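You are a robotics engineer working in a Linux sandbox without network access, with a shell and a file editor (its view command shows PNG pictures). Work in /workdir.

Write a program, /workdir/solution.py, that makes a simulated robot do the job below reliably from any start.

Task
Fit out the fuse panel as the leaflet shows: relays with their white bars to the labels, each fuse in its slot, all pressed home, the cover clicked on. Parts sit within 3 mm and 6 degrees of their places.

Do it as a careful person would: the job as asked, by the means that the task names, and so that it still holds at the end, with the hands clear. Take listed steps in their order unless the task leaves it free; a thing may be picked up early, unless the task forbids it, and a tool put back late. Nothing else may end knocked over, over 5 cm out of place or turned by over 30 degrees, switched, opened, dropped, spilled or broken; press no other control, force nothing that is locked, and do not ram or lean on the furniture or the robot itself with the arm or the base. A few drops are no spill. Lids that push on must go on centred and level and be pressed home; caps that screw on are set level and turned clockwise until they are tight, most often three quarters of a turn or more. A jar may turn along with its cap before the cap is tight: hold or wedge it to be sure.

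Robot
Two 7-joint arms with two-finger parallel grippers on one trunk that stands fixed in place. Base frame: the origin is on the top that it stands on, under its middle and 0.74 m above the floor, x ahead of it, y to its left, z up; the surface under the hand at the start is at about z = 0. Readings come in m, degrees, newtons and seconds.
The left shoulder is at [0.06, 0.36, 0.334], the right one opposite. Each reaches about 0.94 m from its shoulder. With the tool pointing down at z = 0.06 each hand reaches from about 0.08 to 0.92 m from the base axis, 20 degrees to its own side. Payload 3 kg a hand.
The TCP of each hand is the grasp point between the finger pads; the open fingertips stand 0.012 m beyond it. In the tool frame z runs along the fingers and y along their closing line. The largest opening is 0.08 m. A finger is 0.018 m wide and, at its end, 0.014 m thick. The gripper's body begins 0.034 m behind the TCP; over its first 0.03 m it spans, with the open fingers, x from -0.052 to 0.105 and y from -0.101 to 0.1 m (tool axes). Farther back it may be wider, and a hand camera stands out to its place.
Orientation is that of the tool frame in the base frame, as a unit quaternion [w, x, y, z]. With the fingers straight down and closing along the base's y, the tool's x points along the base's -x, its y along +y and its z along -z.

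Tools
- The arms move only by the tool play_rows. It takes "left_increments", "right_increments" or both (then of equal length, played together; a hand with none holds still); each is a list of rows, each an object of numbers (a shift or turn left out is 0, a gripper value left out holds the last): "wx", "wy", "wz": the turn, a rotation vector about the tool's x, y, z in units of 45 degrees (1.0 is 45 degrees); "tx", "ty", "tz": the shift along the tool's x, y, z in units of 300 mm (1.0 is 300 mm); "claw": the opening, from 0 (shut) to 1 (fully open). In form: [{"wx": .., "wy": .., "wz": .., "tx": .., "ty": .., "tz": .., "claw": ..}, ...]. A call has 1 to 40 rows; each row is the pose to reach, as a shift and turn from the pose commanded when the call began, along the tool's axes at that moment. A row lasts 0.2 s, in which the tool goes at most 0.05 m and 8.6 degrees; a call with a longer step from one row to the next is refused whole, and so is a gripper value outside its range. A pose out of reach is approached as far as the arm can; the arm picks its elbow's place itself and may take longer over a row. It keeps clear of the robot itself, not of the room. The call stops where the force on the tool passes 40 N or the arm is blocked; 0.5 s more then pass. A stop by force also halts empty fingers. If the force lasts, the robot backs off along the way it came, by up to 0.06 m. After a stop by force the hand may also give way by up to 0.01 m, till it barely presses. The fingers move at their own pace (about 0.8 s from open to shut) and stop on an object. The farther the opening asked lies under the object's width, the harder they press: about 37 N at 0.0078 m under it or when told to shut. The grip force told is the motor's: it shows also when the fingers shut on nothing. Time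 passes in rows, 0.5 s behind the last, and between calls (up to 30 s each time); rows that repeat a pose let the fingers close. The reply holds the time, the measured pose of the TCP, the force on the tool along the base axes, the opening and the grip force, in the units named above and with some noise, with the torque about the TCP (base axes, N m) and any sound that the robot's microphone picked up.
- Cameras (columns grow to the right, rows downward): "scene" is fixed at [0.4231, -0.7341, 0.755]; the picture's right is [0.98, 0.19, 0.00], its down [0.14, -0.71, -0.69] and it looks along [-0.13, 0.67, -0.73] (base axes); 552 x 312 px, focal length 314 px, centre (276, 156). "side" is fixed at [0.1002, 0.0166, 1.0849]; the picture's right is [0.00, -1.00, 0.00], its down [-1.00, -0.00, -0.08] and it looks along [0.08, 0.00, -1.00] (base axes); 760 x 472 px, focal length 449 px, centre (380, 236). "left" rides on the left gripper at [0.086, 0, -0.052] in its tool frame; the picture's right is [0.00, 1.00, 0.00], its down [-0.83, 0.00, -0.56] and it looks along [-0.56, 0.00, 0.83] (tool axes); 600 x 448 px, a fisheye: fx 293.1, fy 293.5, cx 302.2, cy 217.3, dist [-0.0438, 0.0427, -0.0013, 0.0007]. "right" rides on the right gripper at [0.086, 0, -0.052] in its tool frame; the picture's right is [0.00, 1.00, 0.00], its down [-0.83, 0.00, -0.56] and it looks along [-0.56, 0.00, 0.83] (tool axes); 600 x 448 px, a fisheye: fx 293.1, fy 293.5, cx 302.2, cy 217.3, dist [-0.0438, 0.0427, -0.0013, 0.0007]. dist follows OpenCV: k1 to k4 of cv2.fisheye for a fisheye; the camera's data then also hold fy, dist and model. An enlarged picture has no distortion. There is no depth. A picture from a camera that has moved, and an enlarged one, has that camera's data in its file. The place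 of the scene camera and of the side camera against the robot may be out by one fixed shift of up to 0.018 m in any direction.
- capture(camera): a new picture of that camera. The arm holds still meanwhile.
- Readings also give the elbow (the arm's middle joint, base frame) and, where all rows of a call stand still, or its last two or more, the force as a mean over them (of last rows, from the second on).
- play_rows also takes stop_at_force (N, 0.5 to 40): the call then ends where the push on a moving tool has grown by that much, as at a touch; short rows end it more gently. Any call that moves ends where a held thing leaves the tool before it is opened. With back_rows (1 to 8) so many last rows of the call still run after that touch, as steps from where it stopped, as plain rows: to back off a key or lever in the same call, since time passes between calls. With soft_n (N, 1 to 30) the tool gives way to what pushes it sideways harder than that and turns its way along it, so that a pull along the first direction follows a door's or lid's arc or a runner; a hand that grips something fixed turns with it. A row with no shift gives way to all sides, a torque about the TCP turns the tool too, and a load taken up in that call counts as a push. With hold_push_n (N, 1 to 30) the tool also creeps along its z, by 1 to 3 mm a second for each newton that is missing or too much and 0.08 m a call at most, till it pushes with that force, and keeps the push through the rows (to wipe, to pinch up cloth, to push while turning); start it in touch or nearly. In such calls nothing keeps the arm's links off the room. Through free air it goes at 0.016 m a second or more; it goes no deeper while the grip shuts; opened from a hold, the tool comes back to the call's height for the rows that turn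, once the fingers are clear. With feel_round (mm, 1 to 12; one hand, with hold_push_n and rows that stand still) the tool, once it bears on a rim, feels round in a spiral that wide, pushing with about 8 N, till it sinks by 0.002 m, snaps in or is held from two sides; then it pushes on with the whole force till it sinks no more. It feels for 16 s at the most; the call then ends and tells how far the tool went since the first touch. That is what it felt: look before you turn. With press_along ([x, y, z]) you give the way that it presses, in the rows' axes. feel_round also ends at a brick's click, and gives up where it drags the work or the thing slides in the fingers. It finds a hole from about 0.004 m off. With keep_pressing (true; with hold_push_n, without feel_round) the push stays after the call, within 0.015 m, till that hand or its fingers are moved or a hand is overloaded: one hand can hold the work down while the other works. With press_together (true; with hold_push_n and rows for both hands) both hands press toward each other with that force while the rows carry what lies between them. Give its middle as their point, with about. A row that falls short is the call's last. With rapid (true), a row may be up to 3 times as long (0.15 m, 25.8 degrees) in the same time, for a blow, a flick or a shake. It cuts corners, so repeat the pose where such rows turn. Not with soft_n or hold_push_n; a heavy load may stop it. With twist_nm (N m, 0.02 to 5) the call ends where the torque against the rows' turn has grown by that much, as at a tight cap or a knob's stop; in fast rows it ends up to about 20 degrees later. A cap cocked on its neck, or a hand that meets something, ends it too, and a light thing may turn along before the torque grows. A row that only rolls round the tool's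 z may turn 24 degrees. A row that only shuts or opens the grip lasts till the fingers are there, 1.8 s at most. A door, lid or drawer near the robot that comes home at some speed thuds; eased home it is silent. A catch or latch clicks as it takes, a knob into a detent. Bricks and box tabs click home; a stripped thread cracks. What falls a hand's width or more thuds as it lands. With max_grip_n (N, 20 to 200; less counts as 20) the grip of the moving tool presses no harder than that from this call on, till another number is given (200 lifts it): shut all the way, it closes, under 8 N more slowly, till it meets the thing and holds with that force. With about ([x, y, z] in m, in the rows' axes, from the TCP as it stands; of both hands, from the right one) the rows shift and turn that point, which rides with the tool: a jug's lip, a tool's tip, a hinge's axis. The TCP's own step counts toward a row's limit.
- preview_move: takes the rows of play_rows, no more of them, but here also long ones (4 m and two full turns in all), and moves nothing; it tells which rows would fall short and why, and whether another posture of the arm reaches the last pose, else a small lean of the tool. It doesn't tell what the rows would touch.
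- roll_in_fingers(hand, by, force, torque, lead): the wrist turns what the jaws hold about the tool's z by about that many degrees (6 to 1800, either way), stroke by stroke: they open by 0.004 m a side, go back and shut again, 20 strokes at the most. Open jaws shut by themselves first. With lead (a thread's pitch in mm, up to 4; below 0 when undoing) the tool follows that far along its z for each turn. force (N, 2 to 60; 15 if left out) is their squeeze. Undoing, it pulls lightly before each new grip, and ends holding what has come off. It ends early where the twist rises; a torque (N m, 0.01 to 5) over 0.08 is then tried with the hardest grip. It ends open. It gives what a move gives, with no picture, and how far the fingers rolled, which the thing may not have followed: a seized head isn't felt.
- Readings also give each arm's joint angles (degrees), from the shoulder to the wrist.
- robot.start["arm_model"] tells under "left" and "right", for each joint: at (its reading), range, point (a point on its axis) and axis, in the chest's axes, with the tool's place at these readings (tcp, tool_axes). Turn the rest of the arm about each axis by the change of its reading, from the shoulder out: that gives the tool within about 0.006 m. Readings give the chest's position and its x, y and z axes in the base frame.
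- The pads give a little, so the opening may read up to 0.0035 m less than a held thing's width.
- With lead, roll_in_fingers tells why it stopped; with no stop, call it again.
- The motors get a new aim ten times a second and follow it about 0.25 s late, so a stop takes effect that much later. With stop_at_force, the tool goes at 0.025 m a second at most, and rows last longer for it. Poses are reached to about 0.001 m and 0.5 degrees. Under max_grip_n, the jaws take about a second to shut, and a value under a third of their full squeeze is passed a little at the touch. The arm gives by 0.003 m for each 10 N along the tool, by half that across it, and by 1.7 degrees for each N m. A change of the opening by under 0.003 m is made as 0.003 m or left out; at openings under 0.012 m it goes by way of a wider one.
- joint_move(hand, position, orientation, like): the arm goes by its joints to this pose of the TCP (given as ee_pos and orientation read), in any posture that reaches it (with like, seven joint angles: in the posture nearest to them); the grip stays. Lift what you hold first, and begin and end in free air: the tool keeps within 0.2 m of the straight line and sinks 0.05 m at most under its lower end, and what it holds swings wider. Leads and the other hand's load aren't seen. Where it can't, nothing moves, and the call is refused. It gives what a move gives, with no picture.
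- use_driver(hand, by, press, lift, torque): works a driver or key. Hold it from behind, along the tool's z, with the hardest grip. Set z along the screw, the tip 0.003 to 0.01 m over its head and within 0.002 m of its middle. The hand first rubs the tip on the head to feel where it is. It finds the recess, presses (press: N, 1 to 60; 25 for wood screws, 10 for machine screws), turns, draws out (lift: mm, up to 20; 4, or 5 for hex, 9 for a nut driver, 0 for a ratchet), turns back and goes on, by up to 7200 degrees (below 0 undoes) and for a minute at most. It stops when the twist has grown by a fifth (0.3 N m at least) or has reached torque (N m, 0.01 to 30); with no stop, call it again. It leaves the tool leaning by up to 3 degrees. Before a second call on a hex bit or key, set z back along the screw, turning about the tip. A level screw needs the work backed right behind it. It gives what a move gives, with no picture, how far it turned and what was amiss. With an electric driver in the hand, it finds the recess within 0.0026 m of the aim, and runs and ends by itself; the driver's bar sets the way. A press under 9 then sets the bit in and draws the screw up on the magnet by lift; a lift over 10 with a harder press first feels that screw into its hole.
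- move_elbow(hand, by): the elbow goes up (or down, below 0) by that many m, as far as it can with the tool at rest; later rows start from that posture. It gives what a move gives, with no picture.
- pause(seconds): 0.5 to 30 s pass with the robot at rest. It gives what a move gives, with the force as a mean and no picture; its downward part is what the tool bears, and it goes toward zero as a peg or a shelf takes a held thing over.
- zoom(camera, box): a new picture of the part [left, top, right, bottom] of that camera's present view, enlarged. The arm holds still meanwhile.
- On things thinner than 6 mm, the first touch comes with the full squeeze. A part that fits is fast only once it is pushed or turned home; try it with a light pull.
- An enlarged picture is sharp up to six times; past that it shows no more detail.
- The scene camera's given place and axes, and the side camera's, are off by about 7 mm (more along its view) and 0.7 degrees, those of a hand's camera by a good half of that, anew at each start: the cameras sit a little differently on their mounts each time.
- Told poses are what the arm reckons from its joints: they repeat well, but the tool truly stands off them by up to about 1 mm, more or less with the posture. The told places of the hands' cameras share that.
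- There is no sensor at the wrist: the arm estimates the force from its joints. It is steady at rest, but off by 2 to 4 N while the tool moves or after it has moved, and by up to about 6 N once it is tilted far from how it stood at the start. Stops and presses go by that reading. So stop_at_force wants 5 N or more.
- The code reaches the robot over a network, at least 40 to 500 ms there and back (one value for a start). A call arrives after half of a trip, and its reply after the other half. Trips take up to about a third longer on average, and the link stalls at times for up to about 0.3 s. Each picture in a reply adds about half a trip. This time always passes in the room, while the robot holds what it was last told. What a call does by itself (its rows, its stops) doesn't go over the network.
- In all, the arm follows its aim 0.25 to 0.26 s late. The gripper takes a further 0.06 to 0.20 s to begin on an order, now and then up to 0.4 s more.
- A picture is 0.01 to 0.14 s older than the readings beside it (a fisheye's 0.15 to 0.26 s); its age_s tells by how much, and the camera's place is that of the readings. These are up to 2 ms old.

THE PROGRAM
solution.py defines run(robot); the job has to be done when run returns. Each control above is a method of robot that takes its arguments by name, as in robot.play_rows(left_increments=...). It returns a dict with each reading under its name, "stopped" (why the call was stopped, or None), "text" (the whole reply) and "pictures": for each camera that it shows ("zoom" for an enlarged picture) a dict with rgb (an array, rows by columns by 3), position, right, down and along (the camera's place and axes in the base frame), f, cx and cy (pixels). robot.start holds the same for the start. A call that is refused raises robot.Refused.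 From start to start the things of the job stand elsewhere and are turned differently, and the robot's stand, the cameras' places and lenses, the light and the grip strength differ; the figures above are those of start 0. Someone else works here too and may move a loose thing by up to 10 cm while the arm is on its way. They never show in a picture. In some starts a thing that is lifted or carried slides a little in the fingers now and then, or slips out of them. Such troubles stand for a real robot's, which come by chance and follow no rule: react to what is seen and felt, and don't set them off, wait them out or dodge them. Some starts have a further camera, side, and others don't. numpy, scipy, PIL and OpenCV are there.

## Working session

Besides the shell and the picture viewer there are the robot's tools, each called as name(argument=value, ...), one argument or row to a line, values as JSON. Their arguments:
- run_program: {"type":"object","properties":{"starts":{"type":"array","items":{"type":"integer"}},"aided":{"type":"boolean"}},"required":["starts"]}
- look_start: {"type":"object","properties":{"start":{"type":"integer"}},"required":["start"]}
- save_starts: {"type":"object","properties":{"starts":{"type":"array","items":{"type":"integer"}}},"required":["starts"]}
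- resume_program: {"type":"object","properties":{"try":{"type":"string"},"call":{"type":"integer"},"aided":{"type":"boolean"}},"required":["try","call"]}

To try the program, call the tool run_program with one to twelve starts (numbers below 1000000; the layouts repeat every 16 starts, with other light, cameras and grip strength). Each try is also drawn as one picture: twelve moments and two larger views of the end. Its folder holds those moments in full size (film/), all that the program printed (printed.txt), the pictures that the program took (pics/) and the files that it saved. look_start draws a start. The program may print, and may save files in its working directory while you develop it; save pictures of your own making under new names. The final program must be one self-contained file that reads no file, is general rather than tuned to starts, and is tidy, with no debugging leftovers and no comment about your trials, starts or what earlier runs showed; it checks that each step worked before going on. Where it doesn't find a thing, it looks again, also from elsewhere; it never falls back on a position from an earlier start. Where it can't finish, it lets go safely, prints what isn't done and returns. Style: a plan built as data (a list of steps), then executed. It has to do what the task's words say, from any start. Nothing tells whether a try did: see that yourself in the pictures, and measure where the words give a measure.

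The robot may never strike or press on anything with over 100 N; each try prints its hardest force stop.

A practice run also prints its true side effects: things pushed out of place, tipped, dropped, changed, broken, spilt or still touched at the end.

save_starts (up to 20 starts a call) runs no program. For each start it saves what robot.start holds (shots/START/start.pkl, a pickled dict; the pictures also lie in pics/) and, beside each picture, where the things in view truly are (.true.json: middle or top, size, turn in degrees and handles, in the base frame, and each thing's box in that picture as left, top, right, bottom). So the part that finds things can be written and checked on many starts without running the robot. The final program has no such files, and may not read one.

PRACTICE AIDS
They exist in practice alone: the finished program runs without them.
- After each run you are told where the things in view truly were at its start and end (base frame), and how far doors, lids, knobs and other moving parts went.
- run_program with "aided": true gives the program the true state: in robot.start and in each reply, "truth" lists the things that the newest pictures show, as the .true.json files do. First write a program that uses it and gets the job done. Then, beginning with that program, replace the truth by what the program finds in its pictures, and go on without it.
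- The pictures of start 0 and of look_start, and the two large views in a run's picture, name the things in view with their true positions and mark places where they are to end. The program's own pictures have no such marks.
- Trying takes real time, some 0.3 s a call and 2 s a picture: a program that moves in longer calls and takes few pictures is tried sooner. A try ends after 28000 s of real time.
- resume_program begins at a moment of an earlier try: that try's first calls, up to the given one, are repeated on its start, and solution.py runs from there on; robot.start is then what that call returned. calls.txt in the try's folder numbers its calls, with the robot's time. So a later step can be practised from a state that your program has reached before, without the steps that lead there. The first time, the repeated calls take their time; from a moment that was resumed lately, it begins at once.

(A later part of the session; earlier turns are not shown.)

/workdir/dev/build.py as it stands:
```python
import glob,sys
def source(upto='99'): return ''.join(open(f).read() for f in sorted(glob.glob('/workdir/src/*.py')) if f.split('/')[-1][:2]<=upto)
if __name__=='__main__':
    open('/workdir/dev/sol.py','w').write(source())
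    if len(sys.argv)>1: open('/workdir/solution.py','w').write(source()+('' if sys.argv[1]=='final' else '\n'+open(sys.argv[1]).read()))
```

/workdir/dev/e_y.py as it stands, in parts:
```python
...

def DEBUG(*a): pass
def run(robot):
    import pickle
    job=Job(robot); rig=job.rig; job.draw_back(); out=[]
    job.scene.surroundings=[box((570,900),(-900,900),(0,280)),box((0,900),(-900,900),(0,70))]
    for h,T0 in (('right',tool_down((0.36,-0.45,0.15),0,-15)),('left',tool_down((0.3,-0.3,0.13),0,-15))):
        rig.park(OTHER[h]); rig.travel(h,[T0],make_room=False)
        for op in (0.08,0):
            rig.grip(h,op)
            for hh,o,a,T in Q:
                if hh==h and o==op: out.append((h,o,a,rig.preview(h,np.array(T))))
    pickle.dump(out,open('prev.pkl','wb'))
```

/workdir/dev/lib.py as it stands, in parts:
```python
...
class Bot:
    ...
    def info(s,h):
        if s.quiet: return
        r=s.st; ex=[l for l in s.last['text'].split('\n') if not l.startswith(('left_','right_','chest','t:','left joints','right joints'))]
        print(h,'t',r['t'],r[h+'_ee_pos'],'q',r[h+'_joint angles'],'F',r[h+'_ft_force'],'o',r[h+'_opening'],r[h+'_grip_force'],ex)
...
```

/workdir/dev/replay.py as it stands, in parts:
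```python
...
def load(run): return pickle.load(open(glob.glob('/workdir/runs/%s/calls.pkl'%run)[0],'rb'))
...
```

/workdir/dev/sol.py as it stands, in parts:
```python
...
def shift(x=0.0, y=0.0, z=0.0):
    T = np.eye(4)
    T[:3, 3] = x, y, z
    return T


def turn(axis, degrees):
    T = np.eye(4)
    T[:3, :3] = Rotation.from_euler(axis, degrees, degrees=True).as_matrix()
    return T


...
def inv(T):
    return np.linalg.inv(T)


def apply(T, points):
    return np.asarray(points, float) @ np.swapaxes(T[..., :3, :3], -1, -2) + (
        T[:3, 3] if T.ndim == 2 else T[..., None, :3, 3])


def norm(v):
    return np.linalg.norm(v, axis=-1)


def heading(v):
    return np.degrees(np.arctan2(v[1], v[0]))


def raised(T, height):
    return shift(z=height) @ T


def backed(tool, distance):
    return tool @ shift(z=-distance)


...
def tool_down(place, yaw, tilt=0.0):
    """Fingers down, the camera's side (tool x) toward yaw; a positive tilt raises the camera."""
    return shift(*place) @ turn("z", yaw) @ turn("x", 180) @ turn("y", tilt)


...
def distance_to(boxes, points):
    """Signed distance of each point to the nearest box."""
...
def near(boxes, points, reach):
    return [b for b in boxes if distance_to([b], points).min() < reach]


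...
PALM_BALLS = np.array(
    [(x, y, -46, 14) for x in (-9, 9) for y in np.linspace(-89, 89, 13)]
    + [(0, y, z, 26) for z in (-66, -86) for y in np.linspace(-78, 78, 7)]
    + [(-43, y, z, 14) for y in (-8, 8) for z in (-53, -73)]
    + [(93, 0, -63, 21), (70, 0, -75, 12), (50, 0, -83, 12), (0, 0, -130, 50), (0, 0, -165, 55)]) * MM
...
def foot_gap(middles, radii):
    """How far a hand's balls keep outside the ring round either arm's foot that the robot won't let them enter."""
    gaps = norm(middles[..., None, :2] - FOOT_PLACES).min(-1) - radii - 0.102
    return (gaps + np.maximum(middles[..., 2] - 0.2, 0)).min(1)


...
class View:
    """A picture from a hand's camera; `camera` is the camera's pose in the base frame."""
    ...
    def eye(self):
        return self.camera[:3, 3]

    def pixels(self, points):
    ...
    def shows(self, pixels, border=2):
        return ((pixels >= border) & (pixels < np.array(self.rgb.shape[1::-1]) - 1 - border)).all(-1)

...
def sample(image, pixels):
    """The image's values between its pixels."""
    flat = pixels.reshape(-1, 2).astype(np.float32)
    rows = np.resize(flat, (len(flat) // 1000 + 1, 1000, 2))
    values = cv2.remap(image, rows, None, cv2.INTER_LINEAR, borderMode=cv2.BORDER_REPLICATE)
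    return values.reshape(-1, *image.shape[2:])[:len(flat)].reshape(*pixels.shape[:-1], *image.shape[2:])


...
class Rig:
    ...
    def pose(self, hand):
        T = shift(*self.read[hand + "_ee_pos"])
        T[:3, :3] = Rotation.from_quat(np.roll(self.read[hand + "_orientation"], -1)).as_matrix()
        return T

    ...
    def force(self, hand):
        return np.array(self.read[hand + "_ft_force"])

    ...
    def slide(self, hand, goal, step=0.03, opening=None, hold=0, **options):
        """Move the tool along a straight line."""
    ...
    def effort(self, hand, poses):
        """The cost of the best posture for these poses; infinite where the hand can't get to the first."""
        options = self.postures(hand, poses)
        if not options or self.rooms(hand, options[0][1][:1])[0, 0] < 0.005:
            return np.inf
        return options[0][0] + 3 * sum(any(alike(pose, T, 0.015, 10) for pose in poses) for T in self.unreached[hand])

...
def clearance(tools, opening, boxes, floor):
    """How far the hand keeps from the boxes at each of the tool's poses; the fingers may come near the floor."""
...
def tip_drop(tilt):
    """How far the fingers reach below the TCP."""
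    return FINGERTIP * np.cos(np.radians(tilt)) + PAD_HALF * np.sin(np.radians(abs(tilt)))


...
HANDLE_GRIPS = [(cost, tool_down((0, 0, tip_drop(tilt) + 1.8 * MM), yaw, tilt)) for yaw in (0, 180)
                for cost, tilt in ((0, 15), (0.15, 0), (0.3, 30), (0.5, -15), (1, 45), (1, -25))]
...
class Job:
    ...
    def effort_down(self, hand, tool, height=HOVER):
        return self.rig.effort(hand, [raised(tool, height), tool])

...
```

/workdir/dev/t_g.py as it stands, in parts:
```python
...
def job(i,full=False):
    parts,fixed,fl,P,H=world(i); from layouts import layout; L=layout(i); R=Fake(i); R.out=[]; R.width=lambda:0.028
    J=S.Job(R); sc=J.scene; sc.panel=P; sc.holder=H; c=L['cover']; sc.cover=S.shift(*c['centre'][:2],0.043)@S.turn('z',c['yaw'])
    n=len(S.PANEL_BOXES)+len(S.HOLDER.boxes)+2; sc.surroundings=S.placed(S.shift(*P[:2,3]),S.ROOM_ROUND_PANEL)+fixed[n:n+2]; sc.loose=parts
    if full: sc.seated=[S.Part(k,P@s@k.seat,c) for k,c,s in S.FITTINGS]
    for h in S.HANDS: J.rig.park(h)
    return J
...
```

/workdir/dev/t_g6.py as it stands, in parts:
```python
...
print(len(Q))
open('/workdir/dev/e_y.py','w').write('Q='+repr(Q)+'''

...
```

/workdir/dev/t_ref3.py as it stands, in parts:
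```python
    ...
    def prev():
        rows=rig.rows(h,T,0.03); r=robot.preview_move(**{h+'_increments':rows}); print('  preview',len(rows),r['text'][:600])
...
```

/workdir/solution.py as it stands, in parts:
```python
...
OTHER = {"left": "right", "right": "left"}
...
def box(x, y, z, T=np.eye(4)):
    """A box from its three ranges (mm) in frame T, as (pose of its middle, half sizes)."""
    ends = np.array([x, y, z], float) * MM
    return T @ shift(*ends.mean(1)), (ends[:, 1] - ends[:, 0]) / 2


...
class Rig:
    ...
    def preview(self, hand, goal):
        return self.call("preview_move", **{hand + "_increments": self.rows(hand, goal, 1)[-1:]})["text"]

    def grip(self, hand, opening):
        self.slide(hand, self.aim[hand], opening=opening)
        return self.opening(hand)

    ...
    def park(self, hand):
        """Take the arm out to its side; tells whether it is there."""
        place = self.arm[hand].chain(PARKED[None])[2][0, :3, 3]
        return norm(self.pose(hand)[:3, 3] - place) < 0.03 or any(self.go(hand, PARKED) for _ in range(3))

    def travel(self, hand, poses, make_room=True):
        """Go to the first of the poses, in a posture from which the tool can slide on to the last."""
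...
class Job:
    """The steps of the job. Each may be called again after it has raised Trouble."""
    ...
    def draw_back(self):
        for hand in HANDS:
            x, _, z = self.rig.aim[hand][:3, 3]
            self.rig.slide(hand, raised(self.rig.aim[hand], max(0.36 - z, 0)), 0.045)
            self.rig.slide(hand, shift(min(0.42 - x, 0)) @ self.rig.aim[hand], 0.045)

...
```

```bash
cd /workdir && cat > dev/t_legs.py <<'E'
from t_g import *
import itertools
MM=0.001
J=job(12); p=[p for p in J.scene.loose if p.colour=='yellow' and p.pose[0,3]<0.25][0]; T=p.pose; print(T[:3,3],S.heading(-T[:3,2]))
boxes=J.scene.boxes(p); res=[]
for off,skew,tilt,flip in itertools.product((11,14,17,20,23,26),range(-40,41,5),range(-35,50,2),(0,180)):
    yaw=S.heading(-T[:3,2])
    tip=T[:3,3]-T[:3,2]*off*MM
    R=S.tool_down((0,0,0),yaw+skew+flip,tilt)
    tool=S.tool_down((*(tip[:2]-R[:2,2]*12*MM),1.5*MM+S.tip_drop(tilt)),yaw+skew+flip,tilt)
    mid=S.apply(tool[None],S.PALM_BALLS[:,:3]); ring=S.foot_gap(mid,S.PALM_BALLS[:,3])[0]
    if ring<-0.003: continue
    c=S.clearance(tool[None],0.04,boxes,0)[0]
    if c>-0.003: res.append((c,ring,off,skew,tilt,flip,tool))
res.sort(key=lambda r:-r[0]); print(len(res))
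seen={}
for c,ring,off,skew,tilt,flip,tool in res:
    k=(off,flip)
    seen[k]=seen.get(k,0)+1
    if seen[k]>4: continue
    print('%.1f ring %.1f'%(c*1000,ring*1000),off,skew,tilt,flip,['%.1f'%J.rig.effort(h,[S.backed(tool,0.095),tool]) for h in S.HANDS],['%.1f'%J.rig.effort(h,[S.raised(tool,0.095),tool]) for h in S.HANDS])
E
cd dev && OMP_NUM_THREADS=1 python3 t_legs.py; cd ..; python3 - <<'E'
import pickle
P=pickle.load(open('runs/023_start12/prev.pkl','rb'))
for h,o,a,t in P:
    if a[0]=='green': print(h,o,a[1:4],'%.3f'%a[6],'CLEAR' if 'no clear' not in t else '-', t[38:110].replace('\n',' '))
E
cat v/fakeA.txt v/fakeB.txt | cut -c1-400
```

```text
[ 0.17750376 -0.40081977  0.0045    ] -30.054498158457584
246
3.0 ring 3.2 26 20 -11 0 ['inf', '3.0'] ['inf', 'inf']
3.0 ring 3.6 26 15 -11 0 ['inf', '3.0'] ['inf', 'inf']
3.0 ring 3.8 26 35 -11 0 ['2.9', '3.1'] ['2.9', 'inf']
3.0 ring 4.6 26 40 -11 0 ['2.7', '3.4'] ['2.7', 'inf']
1.6 ring 1.6 23 40 -11 0 ['2.9', '3.9'] ['2.9', 'inf']
1.4 ring 1.4 23 10 -11 0 ['inf', '3.2'] ['inf', 'inf']
0.9 ring 0.9 23 5 -11 0 ['inf', '3.3'] ['inf', 'inf']
0.9 ring 0.9 23 35 -11 0 ['3.2', '3.4'] ['3.1', 'inf']
-0.0 ring 1.4 20 -25 -13 0 ['inf', '4.0'] ['inf', '4.2']
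-0.1 ring 1.7 20 -30 -15 0 ['inf', '3.7'] ['inf', '3.9']
-0.4 ring -0.4 20 -30 -13 0 ['inf', '3.4'] ['inf', '4.0']
-0.4 ring -0.2 20 20 -13 0 ['inf', '3.7'] ['inf', 'inf']
-0.7 ring 0.5 17 -25 -15 0 ['inf', '4.3'] ['inf', '4.2']
-0.9 ring -0.9 17 -30 -15 0 ['inf', '3.9'] ['inf', '4.2']
-0.9 ring 1.1 17 -30 -17 0 ['inf', '4.2'] ['inf', '4.0']
-1.1 ring -0.2 17 -20 -15 0 ['inf', '4.6'] ['inf', '4.5']
-1.5 ring -1.5 14 -30 -17 0 ['inf', '4.3'] ['inf', '4.2']
-1.5 ring -0.4 14 -25 -17 0 ['inf', '4.7'] ['inf', '4.6']
-1.8 ring -0.9 14 -20 -17 0 ['inf', 'inf'] ['inf', '4.8']
-1.8 ring -1.3 14 -15 -17 0 ['inf', 'inf'] ['inf', '4.9']
-2.1 ring -2.1 11 -30 -19 0 ['inf', 'inf'] ['inf', 'inf']
-2.2 ring -2.2 26 -40 23 180 ['inf', 'inf'] ['inf', 'inf']
-2.3 ring -1.3 11 -25 -19 0 ['inf', 'inf'] ['inf', '4.9']
-2.5 ring -1.6 11 -20 -19 0 ['inf', 'inf'] ['inf', 'inf']
-2.6 ring -1.8 11 -15 -19 0 ['inf', 'inf'] ['inf', 'inf']
right 0 (0, 0, 0) -0.009 - w 1: the arm would meet the robot's body; short by 0.174 m and 11.0 degr
right 0 (0, 0, -15) -0.001 - w 1: the arm would meet the robot's body; short by 0.165 m and 0.0 degre
right 0 (0, 15, 0) -0.011 - w 1: the arm would meet the robot's body; short by 0.174 m and 15.0 degr
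right 0 (0, 15, -15) -0.001 - w 1: the arm would meet the robot's body; short by 0.165 m and 10.0 degr
right 0 (0, 30, 0) -0.011 - w 1: the arm would meet the robot's body; short by 0.174 m and 23.0 degr
right 0 (0, 30, -15) -0.001 - w 1: the arm would meet the robot's body; short by 0.163 m and 19.0 degr
right 0 (0, 45, 0) -0.008 - w 1: the arm would meet the robot's body; short by 0.174 m and 32.0 degr
right 0 (0, 45, -15) -0.000 - w 1: the arm would meet the robot's body; short by 0.161 m and 28.0 degr
right 0 (0, 60, 0) -0.016 - w 1: the arm would meet the robot's body; short by 0.174 m and 42.0 degr
right 0 (0, 60, -15) -0.013 - w 1: the arm would meet the robot's body; short by 0.156 m and 36.0 degr
right 0 (0, 150, 30) -0.007 - w 1: the arm would meet the robot's body; short by 0.174 m and 101.0 deg
right 0 (0, 165, 30) -0.007 - w 1: the arm would meet the robot's body; short by 0.178 m and 113.0 deg
right 0 (0, 225, 30) -0.015 - w 1: the arm would meet the robot's body; short by 0.153 m and 81.0 degr
right 0 (0, 240, 30) -0.004 - w 1: the arm would meet the robot's body; short by 0.166 m and 80.0 degr
right 0 (0, 240, 42) 0.009 - w 1: the arm would meet the robot's body; short by 0.182 m and 89.0 degr
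right 0 (0, 255, 42) -0.013 - w 1: the arm would meet the robot's body; short by 0.192 m and 84.0 degr
right 0 (0, 345, 0) -0.008 - w 1: the arm would meet the robot's body; short by 0.174 m and 15.0 degr
right 0 (0, 345, -15) -0.001 - w 1: the arm would meet the robot's body; short by 0.161 m and 10.0 degr
left 0 (0, 0, 0) -0.009 -  1: the arm would meet the robot's body; short by 0.03 m and 3.0 degrees
left 0 (0, 0, -15) -0.001 -  1: the arm would meet the robot's body; short by 0.022 m and 0.0 degree
left 0 (0, 15, 0) -0.011 -  1: the arm would meet the robot's body; short by 0.029 m and 4.0 degree
left 0 (0, 15, -15) -0.001 -  1: the arm would meet the robot's body; short by 0.019 m and 2.0 degree
left 0 (0, 30, 0) -0.011 -  1: the arm would meet the robot's body; short by 0.027 m and 6.0 degree
left 0 (0, 30, -15) -0.001 -  1: the arm would meet the robot's body; short by 0.019 m and 4.0 degree
left 0 (0, 45, 0) -0.008 -  1: the arm would meet the robot's body; short by 0.03 m and 9.0 degrees
left 0 (0, 45, -15) -0.000 -  1: the arm would meet the robot's body; short by 0.021 m and 6.0 degree
left 0 (0, 60, 0) -0.016 -  1: the arm would meet the robot's body; short by 0.027 m and 11.0 degre
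left 0 (0, 60, -15) -0.013 -  1: the arm would meet the robot's body; short by 0.018 m and 7.0 degree
left 0 (0, 150, 30) -0.007 -  1: the arm would meet the robot's body; short by 0.073 m and 70.0 degre
left 0 (0, 165, 30) -0.007 -  1: the arm would meet the robot's body; short by 0.074 m and 77.0 degre
left 0 (0, 225, 30) -0.015 -  1: the arm would meet the robot's body; short by 0.079 m and 69.0 degre
left 0 (0, 240, 30) -0.004 -  1: the arm would meet the robot's body; short by 0.082 m and 65.0 degre
left 0 (0, 240, 42) 0.009 -  1: the arm would meet the robot's body; short by 0.078 m and 64.0 degre
left 0 (0, 255, 42) -0.013 -  1: the arm would meet the robot's body; short by 0.08 m and 59.0 degree
left 0 (0, 345, 0) -0.008 -  1: the arm would meet the robot's body; short by 0.026 m and 3.0 degree
left 0 (0, 345, -15) -0.001 -  1: the arm would meet the robot's body; short by 0.019 m and 2.0 degree
0 brorR0.7 grerL0.7 grerR1.1 grefR0.6 blufR0.4 yelfR0.4 orafR0.3 RredfR0.5 redfR0.6 RyelfL0.5 yelfR0.6 RgrefL1.5 grefL0.7 blufL0.8 coveL0.8@0 | calls 405 jm 132 short 0 41s
7 RblufL2.2 SHORT:left:clear_the_panels_edge>free:[60, -1, -18, 157, -1, 24, 117] RDRAbR2.0(5cm,vs3.6) brorR1.5 RgrerL2.0 grerR0.5 RgrerL2.0 grerR0.5 grefR0.4 blufR0.4 yelfR0.2 orafR0.5 redfR0.8 RDRAyR0.7(2cm,vs7.1) yelfR0.5 RgrefL0.4 grefR0.4 RblufL0.2 blufR0.8 coveR0.7@30 | calls 473 jm 175 short 1 107s
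```

```bash
cd /workdir && sleep 500; cat v/fakeA.txt v/fakeB.txt | cut -c1-330; pgrep -f fake.py
```

```text
0 brorR0.7 grerL0.7 grerR1.1 grefR0.6 blufR0.4 yelfR0.4 orafR0.3 RredfR0.5 redfR0.6 RyelfL0.5 yelfR0.6 RgrefL1.5 grefL0.7 blufL0.8 coveL0.8@0 | calls 405 jm 132 short 0 41s
1 RDRAyL1.5(5cm,vs4.9) RgrerL0.2 RyelfR1.0 RDRAbR0.3(2cm,vs4.7) RDRAgR0.4(2cm,vs99.0) RblufR0.2 RbrorL2.7 brorR0.7 grerR0.3 grerR0.4 grefR0.6 blufR0.3 yelfR0.3 RDRAoR1.8(14cm,vs7.0) orafR0.3 redfL0.8 RyelfR0.2 yelfR0.6 grefL0.6 blufR0.6 coveR4.1@45 | calls 467 jm 155 short 0 162s
2 RorafL3.0 brorR0.8 grerR0.3 RgrerL0.3 grerR0.8 grefR2.2 blufR0.4 yelfR0.3 orafR0.4 redfR0.3 RyelfL1.1 yelfR0.7 RgrefL1.0 grefR0.8 blufR1.3 coveR0.3@15 | calls 445 jm 167 short 0 66s
3 brorR0.7 grerR0.3 grerR0.6 grefR0.8 blufR0.9 yelfR0.3 orafR0.3 redfR0.3 yelfR0.3 RgrefL0.2 grefR0.7 blufR1.0 coveR0.7@30 | calls 403 jm 150 short 0 30s
4 RDRAgL1.9(14cm,vs3.8) brorR0.4 grerR0.3 grerL1.9 grefR0.7 blufR1.1 RyelfL1.5 yelfR0.5 orafR0.4 RredfR1.7 redfR0.4 RyelfL2.5 yelfR0.5 RDRAgL0.4(5cm,vs5.3) grefR0.3 RblufR0.4 blufR0.2 coveR0.3@15 | calls 452 jm 161 short 0 100s
5 RDRArR0.6(2cm,vs99.0) RredfR0.2 brorR2.6 grerL0.8 RgrerL0.9 grerR0.7 grefR0.3 RblufL0.8 blufR0.8 yelfR0.3 RorafR0.2 orafR0.6 redfR0.3 yelfL0.9 RDRAgR1.4(14cm,vs3.9) grefR0.3 RblufL1.6 blufR0.6 coveL0.5@0 | calls 465 jm 162 short 0 129s
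6 RbrorL1.6 brorR0.9 grerR0.3 RgrerL1.4 grerR0.7 RDRAgR0.7(5cm,vs4.9) grefR1.1 blufR0.5 yelfR0.9 orafR0.3 RredfR0.2 redfR0.6 RyelfL1.0 yelfR0.4 RgrefL0.6 grefR0.7 RDRAbL0.9(5cm,vs3.9) RblufL0.2 blufR0.4 coveR0.6@30 | calls 491 jm 178 short 0 89s
7 RblufL2.2 SHORT:left:clear_the_panels_edge>free:[60, -1, -18, 157, -1, 24, 117] RDRAbR2.0(5cm,vs3.6) brorR1.5 RgrerL2.0 grerR0.5 RgrerL2.0 grerR0.5 grefR0.4 blufR0.4 yelfR0.2 orafR0.5 redfR0.8 RDRAyR0.7(2cm,vs7.1) yelfR0.5 RgrefL0.4 grefR0.4 RblufL0.2 blufR0.8 coveR0.7@30 | calls 473 jm 175 short 1 107s
8 brorR0.5 grerR0.7 grerR1.1 RgrefR2.7 grefR0.7 blufL0.7 yelfR1.8 RorafL0.6 orafR1.0 RredfL1.3 redfR0.7 RyelfL2.7 yelfR0.7 RgrefL1.8 grefR0.8 RblufL1.9 blufR0.9 coveL0.7@15 | calls 431 jm 129 short 0 60s
9 RDRAbR0.6(2cm,vs3.5) RgrefR0.2 brorR1.3 grerR0.3 grerL1.4 grefR0.6 blufR0.3 yelfR0.8 RorafR1.2 orafR0.6 redfR0.9 yelfR1.2 RgrefL0.3 grefR0.8 blufR0.5 coveR0.4@15 | calls 429 jm 151 short 0 67s
10 RbrorL1.4 brorR1.0 grerR0.4 RblufL0.2 RDRAgL3.5(5cm,vs6.1) RgrerL1.4 grerR0.8 grefR2.2 PINCH[-1.  0. -0.] blufR1.3 PINCH[-1.  0. -0.] RyelfL0.9 yelfR1.3 PINCH[-1.  0. -0.] orafR1.3 PINCH[-1.  0.  0.] redfR1.7 yelfR0.3 RgrefR0.2 grefR0.6 blufR0.9 coveR1.4@45 | calls 499 jm 204 short 0 87s
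11 RblufL4.2 brorR0.9 grerR0.5 grerR0.4 grefR0.9 blufR0.6 yelfR0.3 orafR0.3 redfR0.8 yelfR0.3 RgrefL1.2 grefR0.7 RblufL1.8 blufR0.5 coveR0.7@30 | calls 438 jm 165 short 0 53s
13 RgrefR2.4 brorR2.6 grerL3.1 RDRAgL3.3(9cm,vs6.1) RgrerL2.5 grerR0.6 grefR0.3 blufR0.3 RDRAyR1.9(5cm,vs6.5) yelfR0.8 orafR0.7 RredfL1.8 redfR0.5 RyelfL2.8 yelfR0.6 grefR1.6 blufR1.3 coveR0.6@30 | calls 455 jm 162 short 0 101s
14 RgrefL0.8 brorR0.4 RDRAgR2.1(14cm,vs3.5) grerR0.5 RgrerL0.8 grerR0.4 grefR0.4 RblufR0.5 blufR0.3 yelfR0.5 RorafL0.2 orafR0.8 redfR0.4 yelfR1.4 RgrefL0.4 grefR0.8 RblufL0.3 blufR0.4 coveR0.3@15 | calls 490 jm 187 short 0 79s
15 RDRArL2.1(14cm,vs7.4) RDRAgL0.5(2cm,vs99.0) RbrorL1.2 brorR0.5 grerR0.6 grerR0.6 grefR0.9 RblufL0.4 blufR0.8 yelfR1.1 orafR0.3 redfR1.6 RyelfL1.0 yelfR0.7 RgrefR0.3 grefR0.6 RblufL0.2 blufR0.8 coveR1.3@45 | calls 478 jm 177 short 0 114s
```

```bash
cd /workdir && python3 - <<'E'
import pickle
P=pickle.load(open('runs/023_start12/prev.pkl','rb'))
for h,o,a,t in P:
    if a[0]=='cover' and a[1]==0: print(h,a[1:4],a[5],a[6],'CLEAR' if 'no clear' not in t else '-', t[38:100].replace('\n',' '))
E
cat > dev/t_rake.py <<'E'
from t_g import *
import itertools,time
from sol import shift,turn,apply,inv,raised,placed,distance_to,corners,norm
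MM=0.001
J=job(12); sc=J.scene; rig=J.rig
takes=[(c+J.effort_down(h,sc.cover@g),h,k) for h in S.HANDS for k,(c,g) in enumerate(S.HANDLE_GRIPS)]
takes=[t for t in takes if np.isfinite(t[0])]; print([(round(c,1),h,k) for c,h,k in takes])
sc.cover=None
RIM=np.array([(x,y,z) for x in np.linspace(-102,102,35) for y in np.linspace(-60,60,21) for z in (-43,-22,0) if abs(x)==102 or abs(y)==60])*MM
for col in ('yellow','green'):
    p=[p for p in sc.loose if p.colour==col and p.pose[0,3]<0.25][0]
    boxes=[b for b in sc.boxes(p) if norm(b[0][:2,3]-[0.195,-0.222])>0.03]
    boxes=S.near(boxes,p.pose[:3,3],0.3); res=[]
    for yaw,tilt,side,along,pa,L in itertools.product(range(-90,91,10),(15,22,29,36),(0,1),(-1,-0.5,0,0.5,1),(-45,-30,0,30,45),(0.05,0.08)):
        F=shift(*p.pose[:2,3])@turn('z',yaw); pts=apply(inv(F),apply(p.pose,p.kind.corners))
        half=(0.102,0.06) if side==0 else (0.06,0.102)
        y=along*(half[1]-np.abs(pts[:,1]).max()-7*MM)
        C=F@shift(pts[:,0].min()-7*MM,y,1.5*MM)@turn('y',-tilt)@shift(half[0],0,0.043)@turn('z',90*side)
        pull=turn('z',yaw+pa)[:3,0]*L
        end=norm(p.pose[:2,3]+pull[:2]-[0.06,-0.36])
        if end<0.165: continue
        gap=distance_to(boxes,apply(C,RIM)+np.linspace(0,1,6)[:,None,None]*pull).min()
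        if gap<2*MM: continue
        if distance_to(boxes,apply(p.pose,p.kind.corners)+pull).min()<8*MM: continue
        res.append((gap,end,yaw,tilt,side,along,pa,L,C,pull))
    print(col,len(res)); out=[]
    for gap,end,yaw,tilt,side,along,pa,L,C,pull in res:
        for c,h,k in takes:
          for e in (0,180):
            tool=C@turn('z',e)@S.HANDLE_GRIPS[k][1]
            path=np.array([raised(tool,0.06),tool,shift(*pull)@tool])
            ring=S.foot_gap(apply(path,S.PALM_BALLS[:,:3]),S.PALM_BALLS[:,3]).min()
            if ring>0.015 and S.clearance(path,0.02,boxes,0).min()>4*MM: out.append((ring,gap,end,yaw,tilt,side,along,pa,L,h,k,e,c,path))
    print(len(out)); out.sort(key=lambda o:-min(o[0],0.03)-3*min(o[1],0.008)); fin=[]
    for o in out[:150]:
        fin.append((rig.effort(o[9],list(o[-1])),o))
    for e,o in sorted(fin,key=lambda f:f[0])[:12]: print('%.1f ring %.0f gap %.1f end %.0f'%(e,o[0]*1000,o[1]*1000,o[2]*1000),o[3:12],'%.1f'%o[12])
E
cd dev && time OMP_NUM_THREADS=1 python3 t_rake.py
```

```text
right (0, 151, 15) 1.4 0.057 CLEAR w 1: the arm would meet the robot's body; short by 0.183 m and
right (0, 151, 0) 0.4 0.034 CLEAR w 1: the arm would meet the robot's body; short by 0.182 m and
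right (0, 151, 30) 0.3 0.032 CLEAR w 1: the arm would meet the robot's body; short by 0.185 m and
right (0, 151, -15) 3.2 0.016 CLEAR w 1: the arm would meet the robot's body; short by 0.177 m and
right (0, 151, 45) 0.2 0.073 CLEAR w 1: joint 2, 7 at its end (1 is at the shoulder); short by 0.
right (0, 151, -25) [] [] - w 1: the arm would meet the robot's body; short by 0.177 m and
right (0, -29, 15) 3.1 0.017 CLEAR w 1: the arm would meet the robot's body; short by 0.182 m and
right (0, -29, 0) 0.3 0.054 CLEAR w 1: the arm would meet the robot's body; short by 0.162 m and
right (0, -29, 30) [] [] - w 1: the arm would meet the robot's body; short by 0.195 m and
right (0, -29, -15) 1.3 0.069 CLEAR w 1: the arm would meet the robot's body; short by 0.106 m and
right (0, -29, 45) [] [] - w 1: the arm would meet the robot's body; short by 0.204 m and
right (0, -29, -25) 1.1 0.017 CLEAR 
[(np.float64(3.4), 'right', 1), (np.float64(0.9), 'right', 2), (np.float64(1.1), 'right', 4), (np.float64(3.0), 'right', 7), (np.float64(2.6), 'right', 11)]
yellow 8
0
green 34
3
inf ring 18 gap 4.4 end 171 (30, 22, 0, 1, 45, 0.05, 'right', 11, 180) 2.6
inf ring 18 gap 4.0 end 196 (30, 22, 0, 1, 45, 0.08, 'right', 11, 180) 2.6
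inf ring 17 gap 2.3 end 183 (0, 29, 1, 1, 45, 0.05, 'right', 11, 180) 2.6
real	0m36.757s
user	0m36.033s
sys	0m0.163s
```

```bash
cd /workdir && cat > dev/t_legs.py <<'E'
from t_g import *
import itertools
from sol import shift,turn,apply,inv,raised,backed
MM=0.001
J=job(12); J.scene.cover=None; Q=[]
for col in ('yellow','green'):
    p=[p for p in J.scene.loose if p.colour==col and p.pose[0,3]<0.25][0]; T=p.pose
    boxes=[b for b in J.scene.boxes(p) if S.norm(b[0][:2,3]-[0.195,-0.222])>0.03 and (col=='green' or S.norm(b[0][:2,3]-[0.184,-0.3055])>0.03)]
    F=shift(*T[:2,3])@turn('z',S.heading(-T[:3,2]))
    for name,pts,z in (('body',[(a,b) for a in(-7,0,7) for b in (-11,-5,0,5,11)],9),('legs',[(a,b) for a in (18,21) for b in (-8,0,8)],2)):
        tools=[];info=[]
        for (a,b),yaw,tilt in itertools.product(pts,range(0,360,5),range(-40,60,3)):
            R=S.tool_down((0,0,0),yaw,tilt); c=apply(F,[a*MM,b*MM,z*MM])
            tools.append(shift(*(c-apply(R,[-np.sign(tilt)*8.75*MM,0,12*MM])))@R); info.append((a,b,yaw,tilt))
        tools=np.array(tools); ring=S.foot_gap(apply(tools,S.PALM_BALLS[:,:3]),S.PALM_BALLS[:,3]); k=np.flatnonzero(ring>0)
        c=np.concatenate([S.clearance(tools[kk],0,boxes,0) for kk in np.array_split(k,10)]); k,c=k[c>0.5*MM],c[c>0.5*MM]
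        print(col,name,len(k)); seen=[]
        for i in np.argsort(-ring[k]):
            j=k[i]
            if any(abs(info[j][2]-o[2])<8 and abs(info[j][3]-o[3])<5 for o in seen): continue
            seen.append(info[j]); e=[J.rig.effort(h,[backed(tools[j],0.095),tools[j]]) for h in S.HANDS]
            if np.isfinite(min(e)): print('  ring %.1f c %.1f'%(ring[j]*1000,c[i]*1000),info[j],np.round(e,1)); Q.append((col,name,info[j],float(ring[j]),tools[j].round(5).tolist(),[float(min(x,99)) for x in e]))
            if len(seen)>11: break
pickle.dump(Q,open('/tmp/Q.pkl','wb'))
E
cd dev && time OMP_NUM_THREADS=1 python3 t_legs.py
```

```text
yellow body 12
  ring 5.3 c 1.0 (7, 0, 305, -34) [inf 4.1]
yellow legs 46
  ring 11.0 c 1.0 (21, -8, 315, -28) [inf 4.7]
green body 200
  ring 23.2 c 1.1 (-7, 11, 40, -34) [0.5 1.3]
  ring 18.3 c 0.7 (-7, 0, 30, -34) [0.7 1.7]
  ring 15.3 c 5.0 (-7, 11, 35, -28) [0.9 inf]
  ring 14.7 c 3.3 (-7, 11, 45, -28) [0.9 inf]
  ring 11.7 c 1.5 (-7, 11, 250, 44) [1.3 1.3]
  ring 11.4 c 1.1 (7, 11, 50, -34) [1.2 3.4]
  ring 11.3 c 1.8 (-7, 11, 55, -25) [1.2 inf]
  ring 8.9 c 1.5 (-7, 11, 240, 44) [1.5 1.5]
  ring 7.4 c 1.5 (-7, 11, 30, -22) [1.5 inf]
  ring 7.0 c 7.0 (-7, 11, 45, -22) [1.6 inf]
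  ring 4.7 c 4.7 (-7, 11, 250, 38) [1.9 2.1]
  ring 4.5 c 4.5 (-7, 11, 55, -19) [1.8 inf]
green legs 0
real	0m9.098s
user	0m8.505s
sys	0m0.467s
```

```bash
cd /workdir && cp solution.py /tmp/solution_026.py && python3 - <<'E'
import pickle
Q=pickle.load(open('/tmp/Q.pkl','rb'))
Q=[q for k,q in enumerate(Q) if k in (0,1,2,3,4,6)]
open('dev/e_y.py','w').write('Q='+repr(Q)+'''
def DEBUG(*a): pass
def run(robot):
    job=Job(robot); rig=job.rig; job.draw_back()
    job.scene.surroundings=[box((570,900),(-900,900),(0,280)),box((0,900),(-900,900),(0,70))]
    for h,T0 in (('right',tool_down((0.30,-0.48,0.15),-50,-25)),('left',tool_down((0.27,-0.24,0.13),40,-30))):
        rig.park(OTHER[h]); rig.travel(h,[T0],make_room=False); rig.grip(h,0)
        for col,name,info,ring,T,e in Q:
            if (col=='green')!=(h=='left'): continue
            T=np.array(T); out=np.r_[T[:2,3]-[0.06,-0.36],0]; out/=norm(out); s=''
            for d in (-10,-5,0,5,10,15,20,30):
                t=rig.preview(h,shift(*out*d*MM)@T)
                s+=' %d:%s'%(d,'no' if 'no clear' in t else 'other' if 'short' in t else 'OK')
            print(h,col,name,info,'%.1f'%(ring*1000),s); print('    ',rig.preview(h,T)[:260])
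''')
E
python3 dev/build.py dev/e_y.py
```

```text
(no output)
```

run_program(
  starts=[12],
  aided=true,
)

```text
start 12: the program ran to its end; ended at 43 s after 67 calls; force stops 0; side effects: none; picture: runs/027_start12/film.png
truly, at the start (base frame, m): blue fuse middle [0.284, 0.042, 0.004], turned -5.0 degrees; green fuse middle [0.181, -0.311, 0.004], turned -119.0 degrees; yellow fuse middle [0.45, 0.018, 0.004], turned 138.0 degrees; red fuse middle [0.349, 0.053, 0.004], turned -85.0 degrees; orange fuse middle [0.203, -0.025, 0.004], turned 164.0 degrees; yellow fuse middle [0.183, -0.404, 0.004], turned -30.0 degrees; blue fuse middle [0.195, -0.222, 0.004], turned 12.0 degrees; green fuse middle [0.373, -0.548, 0.004], turned -23.0 degrees; grey relay middle [0.472, -0.264, 0.014], turned -121.0 degrees; grey relay middle [0.482, -0.122, 0.014], turned 168.0 degrees; brown relay middle [0.471, -0.348, 0.014], turned -114.0 degrees; clear fuse panel cover middle [0.142, -0.559, 0.03], turned 151.0 degrees; fuse panel leaflet middle [0.649, -0.295, 0.133], turned -85.0 degrees; green scrap tray middle [0.32, 0.175, 0.018], turned -90.0 degrees; dirty paper filter middle [0.415, 0.31, 0.028], turned -90.0 degrees; wooden fuse holder middle [0.335, -0.12, 0.009], turned -90.0 degrees
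truly, at the end (base frame, m): blue fuse middle [0.284, 0.042, 0.004], turned -5.0 degrees; green fuse middle [0.181, -0.311, 0.004], turned -119.0 degrees; yellow fuse middle [0.45, 0.018, 0.004], turned 138.0 degrees; red fuse middle [0.349, 0.053, 0.004], turned -85.0 degrees; orange fuse middle [0.203, -0.025, 0.004], turned 164.0 degrees; yellow fuse middle [0.183, -0.404, 0.004], turned -30.0 degrees; blue fuse middle [0.195, -0.222, 0.004], turned 12.0 degrees; green fuse middle [0.373, -0.548, 0.004], turned -23.0 degrees; grey relay middle [0.472, -0.264, 0.014], turned -121.0 degrees; grey relay middle [0.482, -0.122, 0.014], turned 168.0 degrees; brown relay middle [0.471, -0.348, 0.014], turned -114.0 degrees; clear fuse panel cover middle [0.142, -0.559, 0.03], turned 151.0 degrees; wooden fuse holder middle [0.335, -0.12, 0.009], turned -90.0 degrees; fuse panel leaflet middle [0.649, -0.295, 0.133], turned -85.0 degrees; green scrap tray middle [0.32, 0.175, 0.018], turned -90.0 degrees
right yellow body (7, 0, 305, -34) 5.3  -10:no -5:OK 0:other 5:other 10:other 15:other 20:OK 30:OK
     right hand would fall short: row 1 (row 1: the arm would meet the robot's body; short by 0.078 m and 5.0 degrees; another posture of the arm reaches the last pose)
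right yellow legs (21, -8, 315, -28) 11.0  -10:other -5:other 0:OK 5:other 10:other 15:other 20:OK 30:OK
     every row is in reach
left green body (-7, 11, 40, -34) 23.2  -10:OK -5:OK 0:OK 5:OK 10:OK 15:OK 20:OK 30:OK
     every row is in reach
left green body (-7, 0, 30, -34) 18.3  -10:OK -5:OK 0:OK 5:OK 10:OK 15:OK 20:OK 30:OK
     every row is in reach
left green body (-7, 11, 35, -28) 15.3  -10:OK -5:OK 0:OK 5:OK 10:OK 15:OK 20:OK 30:OK
     every row is in reach
left green body (-7, 11, 250, 44) 11.7  -10:other -5:other 0:other 5:other 10:OK 15:OK 20:OK 30:OK
     left hand would fall short: row 1 (row 1: the arm would meet the robot's body; short by 0.044 m and 48.0 degrees; another posture of the arm reaches the last pose)
```

```bash
cd /workdir && python3 - <<'E'
import cv2,glob
ims=[cv2.resize(cv2.imread(f'shots/12/pics/000_{n}.png'),(600,400)) for n in ('scene','right')]
cv2.imwrite('v/a.png',cv2.hconcat(ims))
E
cat > dev/t_chart.py <<'E'
import sys,pickle,numpy as np,cv2; import sol as S
out=[]
for run in sys.argv[1:]:
    L=[l for l in pickle.load(open(f'/workdir/runs/{run}/log.pkl','rb')) if l['tag']=='overview'][:4]; tot=0; w=1e-9
    for l in L:
        d=dict(l['data'],rgb=cv2.imdecode(l['png'],1)); v=S.View(d,l['camera'])
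        G=np.dstack(np.meshgrid(np.arange(0.8,-0.25,-0.004),np.arange(1.0,-1.0,-0.004),[0],indexing='ij')).reshape(263,3,500).transpose(0,2,1) if 0 else np.stack(np.meshgrid(np.arange(0.8,-0.25,-0.004),np.arange(1.0,-1.0,-0.004),[0],indexing='ij'),-1)[:,:,0]
        px=v.pixels(G); ww=(v.shows(px)*(v.eye[2]/S.norm(G-v.eye))**20)[...,None]; tot=tot+ww*S.sample(v.rgb,px); w=w+ww
    out.append((tot/w).astype(np.uint8)[...,::-1])
cv2.imwrite('/workdir/v/b.png',np.vstack([np.hstack(out[k:k+2]) for k in range(0,len(out),2)]))
E
cd dev && python3 t_chart.py 021_start60 026_start86 026_start106 024_start72
```

```text
(no output)
```

View /workdir/v/b.png

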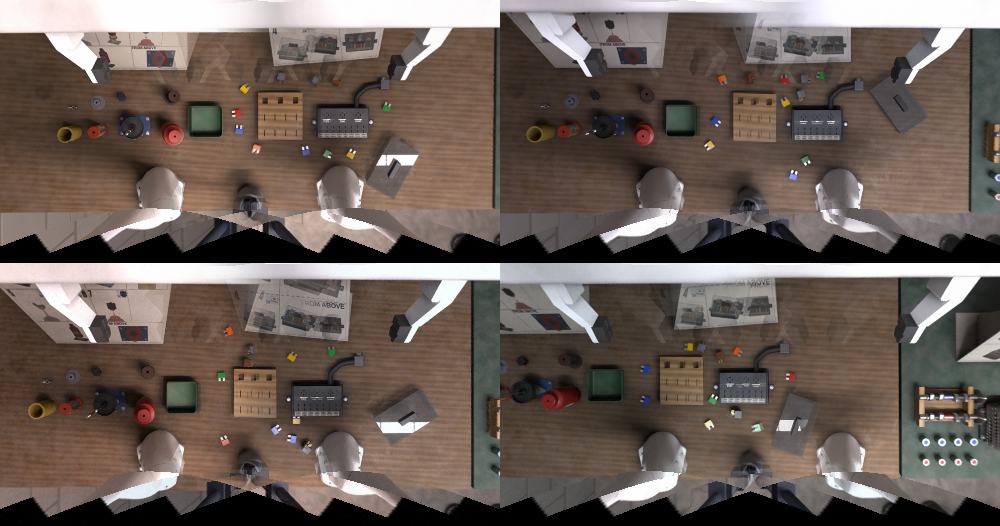

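```bash
cd /workdir && cat > dev/e_y.py <<'E'
def DEBUG(*a): pass
def run(robot):
    job=Job(robot); rig=job.rig; job.draw_back()
    job.scene.surroundings=[box((570,900),(-900,900),(0,280)),box((0,900),(-700,900),(0,70))]
    h='right'; rig.park('left'); rig.travel(h,[tool_down((0.3,-0.76,0.15),-20,-10)],make_room=False); rig.grip(h,0)
    for tilt in (0,-25,-30,-34,-38,-44,-50):
        T=tool_down((0.3,-0.76,tip_drop(tilt)),-20,tilt)
        low=(apply(T,PALM_BALLS[:,:3])[:,2]-PALM_BALLS[:,3]).min()
        rig.slide(h,raised(T,0.05)); rig.slide(h,raised(T,max(-low,0)+0.006),0.01,hold=2); f0=rig.force(h)[2]
        out=[]
        for k in range(16):
            rig.slide(h,raised(rig.aim[h],-0.0015),hold=2); f=rig.force(h)[2]-f0
            if abs(f)>7: break
        print(tilt,'model contact at %.1f'%(max(-low,0)*1000),'real %.1f'%((rig.pose(h)[2,3]-T[2,3])*1000),'force %.1f'%f,rig.read[h+'_moment'])
        rig.slide(h,raised(T,0.05))
E
python3 dev/build.py dev/e_y.py
```

```text
(no output)
```

run_program(
  starts=[12],
  aided=true,
)

```text
start 12: the program ran to its end; ended at 130 s after 90 calls; force stops 0; side effects: none; picture: runs/028_start12/film.png
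truly, at the start (base frame, m): blue fuse middle [0.284, 0.042, 0.004], turned -5.0 degrees; green fuse middle [0.181, -0.311, 0.004], turned -119.0 degrees; yellow fuse middle [0.45, 0.018, 0.004], turned 138.0 degrees; red fuse middle [0.349, 0.053, 0.004], turned -85.0 degrees; orange fuse middle [0.203, -0.025, 0.004], turned 164.0 degrees; yellow fuse middle [0.183, -0.404, 0.004], turned -30.0 degrees; blue fuse middle [0.195, -0.222, 0.004], turned 12.0 degrees; green fuse middle [0.373, -0.548, 0.004], turned -23.0 degrees; grey relay middle [0.472, -0.264, 0.014], turned -121.0 degrees; grey relay middle [0.482, -0.122, 0.014], turned 168.0 degrees; brown relay middle [0.471, -0.348, 0.014], turned -114.0 degrees; clear fuse panel cover middle [0.142, -0.559, 0.03], turned 151.0 degrees; fuse panel leaflet middle [0.649, -0.295, 0.133], turned -85.0 degrees; green scrap tray middle [0.32, 0.175, 0.018], turned -90.0 degrees; dirty paper filter middle [0.415, 0.31, 0.028], turned -90.0 degrees; wooden fuse holder middle [0.335, -0.12, 0.009], turned -90.0 degrees
truly, at the end (base frame, m): blue fuse middle [0.284, 0.042, 0.004], turned -5.0 degrees; green fuse middle [0.181, -0.311, 0.004], turned -119.0 degrees; yellow fuse middle [0.45, 0.018, 0.004], turned 138.0 degrees; red fuse middle [0.349, 0.053, 0.004], turned -85.0 degrees; orange fuse middle [0.203, -0.025, 0.004], turned 164.0 degrees; yellow fuse middle [0.183, -0.404, 0.004], turned -30.0 degrees; blue fuse middle [0.195, -0.222, 0.004], turned 12.0 degrees; green fuse middle [0.373, -0.548, 0.004], turned -23.0 degrees; grey relay middle [0.472, -0.264, 0.014], turned -121.0 degrees; grey relay middle [0.482, -0.122, 0.014], turned 168.0 degrees; brown relay middle [0.471, -0.348, 0.014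], turned -114.0 degrees; clear fuse panel cover middle [0.142, -0.559, 0.03], turned 151.0 degrees; blue-dot tappet middle [0.105, -1.08, 0.012], turned -90.0 degrees; red-dot tappet middle [0.03, -1.08, 0.012], turned -90.0 degrees; yellow foam sleeve middle [0.275, 0.705, 0.026], turned -90.0 degrees
0 model contact at 0.0 real 1.7 force 7.5 [-0.43, 0.16, -0.12]
-25 model contact at 0.0 real 1.7 force 8.6 [-0.18, -0.24, -0.03]
-30 model contact at 0.0 real 1.9 force 7.1 [-0.07, -0.3, -0.12]
-34 model contact at 5.9 real 1.6 force 8.9 [0.03, 0.04, -0.15]
-38 model contact at 13.8 real 3.9 force 8.0 [-0.63, -1.2, -0.04]
-44 model contact at 25.6 real 16.1 force 7.8 [-0.59, -0.8, 0.2]
-50 model contact at 37.3 real 26.6 force 8.2 [-0.52, -0.89, 0.02]
```

```bash
cd /workdir && python3 dev/build.py && cd dev && sed -e 's/^J=job(12); J.scene.cover=None; Q=\[\]/B=S.PALM_BALLS; k=np.flatnonzero(B[:,0]>0.09)[0]; S.PALM_BALLS=np.vstack([np.delete(B,k,0),np.array([(90,-8,-69,18),(90,8,-69,18)])*MM]); J=job(12); Q=[]\nif len(sys.argv)>1: J.scene.cover=None/' -e "s/,('legs',.*)):/,):/" -e 's/len(seen)>11/len(seen)>6/' t_legs.py > t_legs2.py && OMP_NUM_THREADS=1 python3 t_legs2.py && echo && OMP_NUM_THREADS=1 python3 t_legs2.py 1
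```

```text
yellow body 0
green body 322
  ring 23.8 c 1.9 (-7, 11, 35, -34) [0.5 1.3]
  ring 18.7 c 2.4 (-7, 11, 45, -31) [0.7 2.9]
  ring 15.7 c 4.0 (7, 11, 45, -37) [0.9 1.3]
  ring 15.3 c 5.3 (-7, 11, 35, -28) [0.9 inf]
  ring 14.8 c 4.5 (-7, 11, 55, -28) [0.9 inf]
  ring 11.9 c 1.5 (-7, 11, 250, 44) [1.3 1.3]
  ring 11.3 c 1.5 (-7, 11, 240, 44) [1.3 1.3]

yellow body 24
  ring 9.0 c 0.8 (7, 0, 305, -37) [inf 2.4]
  ring 3.5 c 3.5 (7, -11, 295, -37) [inf 3.1]
green body 322
  ring 23.8 c 1.9 (-7, 11, 35, -34) [0.5 1.3]
  ring 18.7 c 2.4 (-7, 11, 45, -31) [0.7 2.9]
  ring 15.7 c 4.0 (7, 11, 45, -37) [0.9 1.3]
  ring 15.3 c 5.3 (-7, 11, 35, -28) [0.9 inf]
  ring 14.8 c 4.5 (-7, 11, 55, -28) [0.9 inf]
  ring 11.9 c 1.5 (-7, 11, 250, 44) [1.3 1.3]
  ring 11.3 c 1.5 (-7, 11, 240, 44) [1.3 1.3]
```

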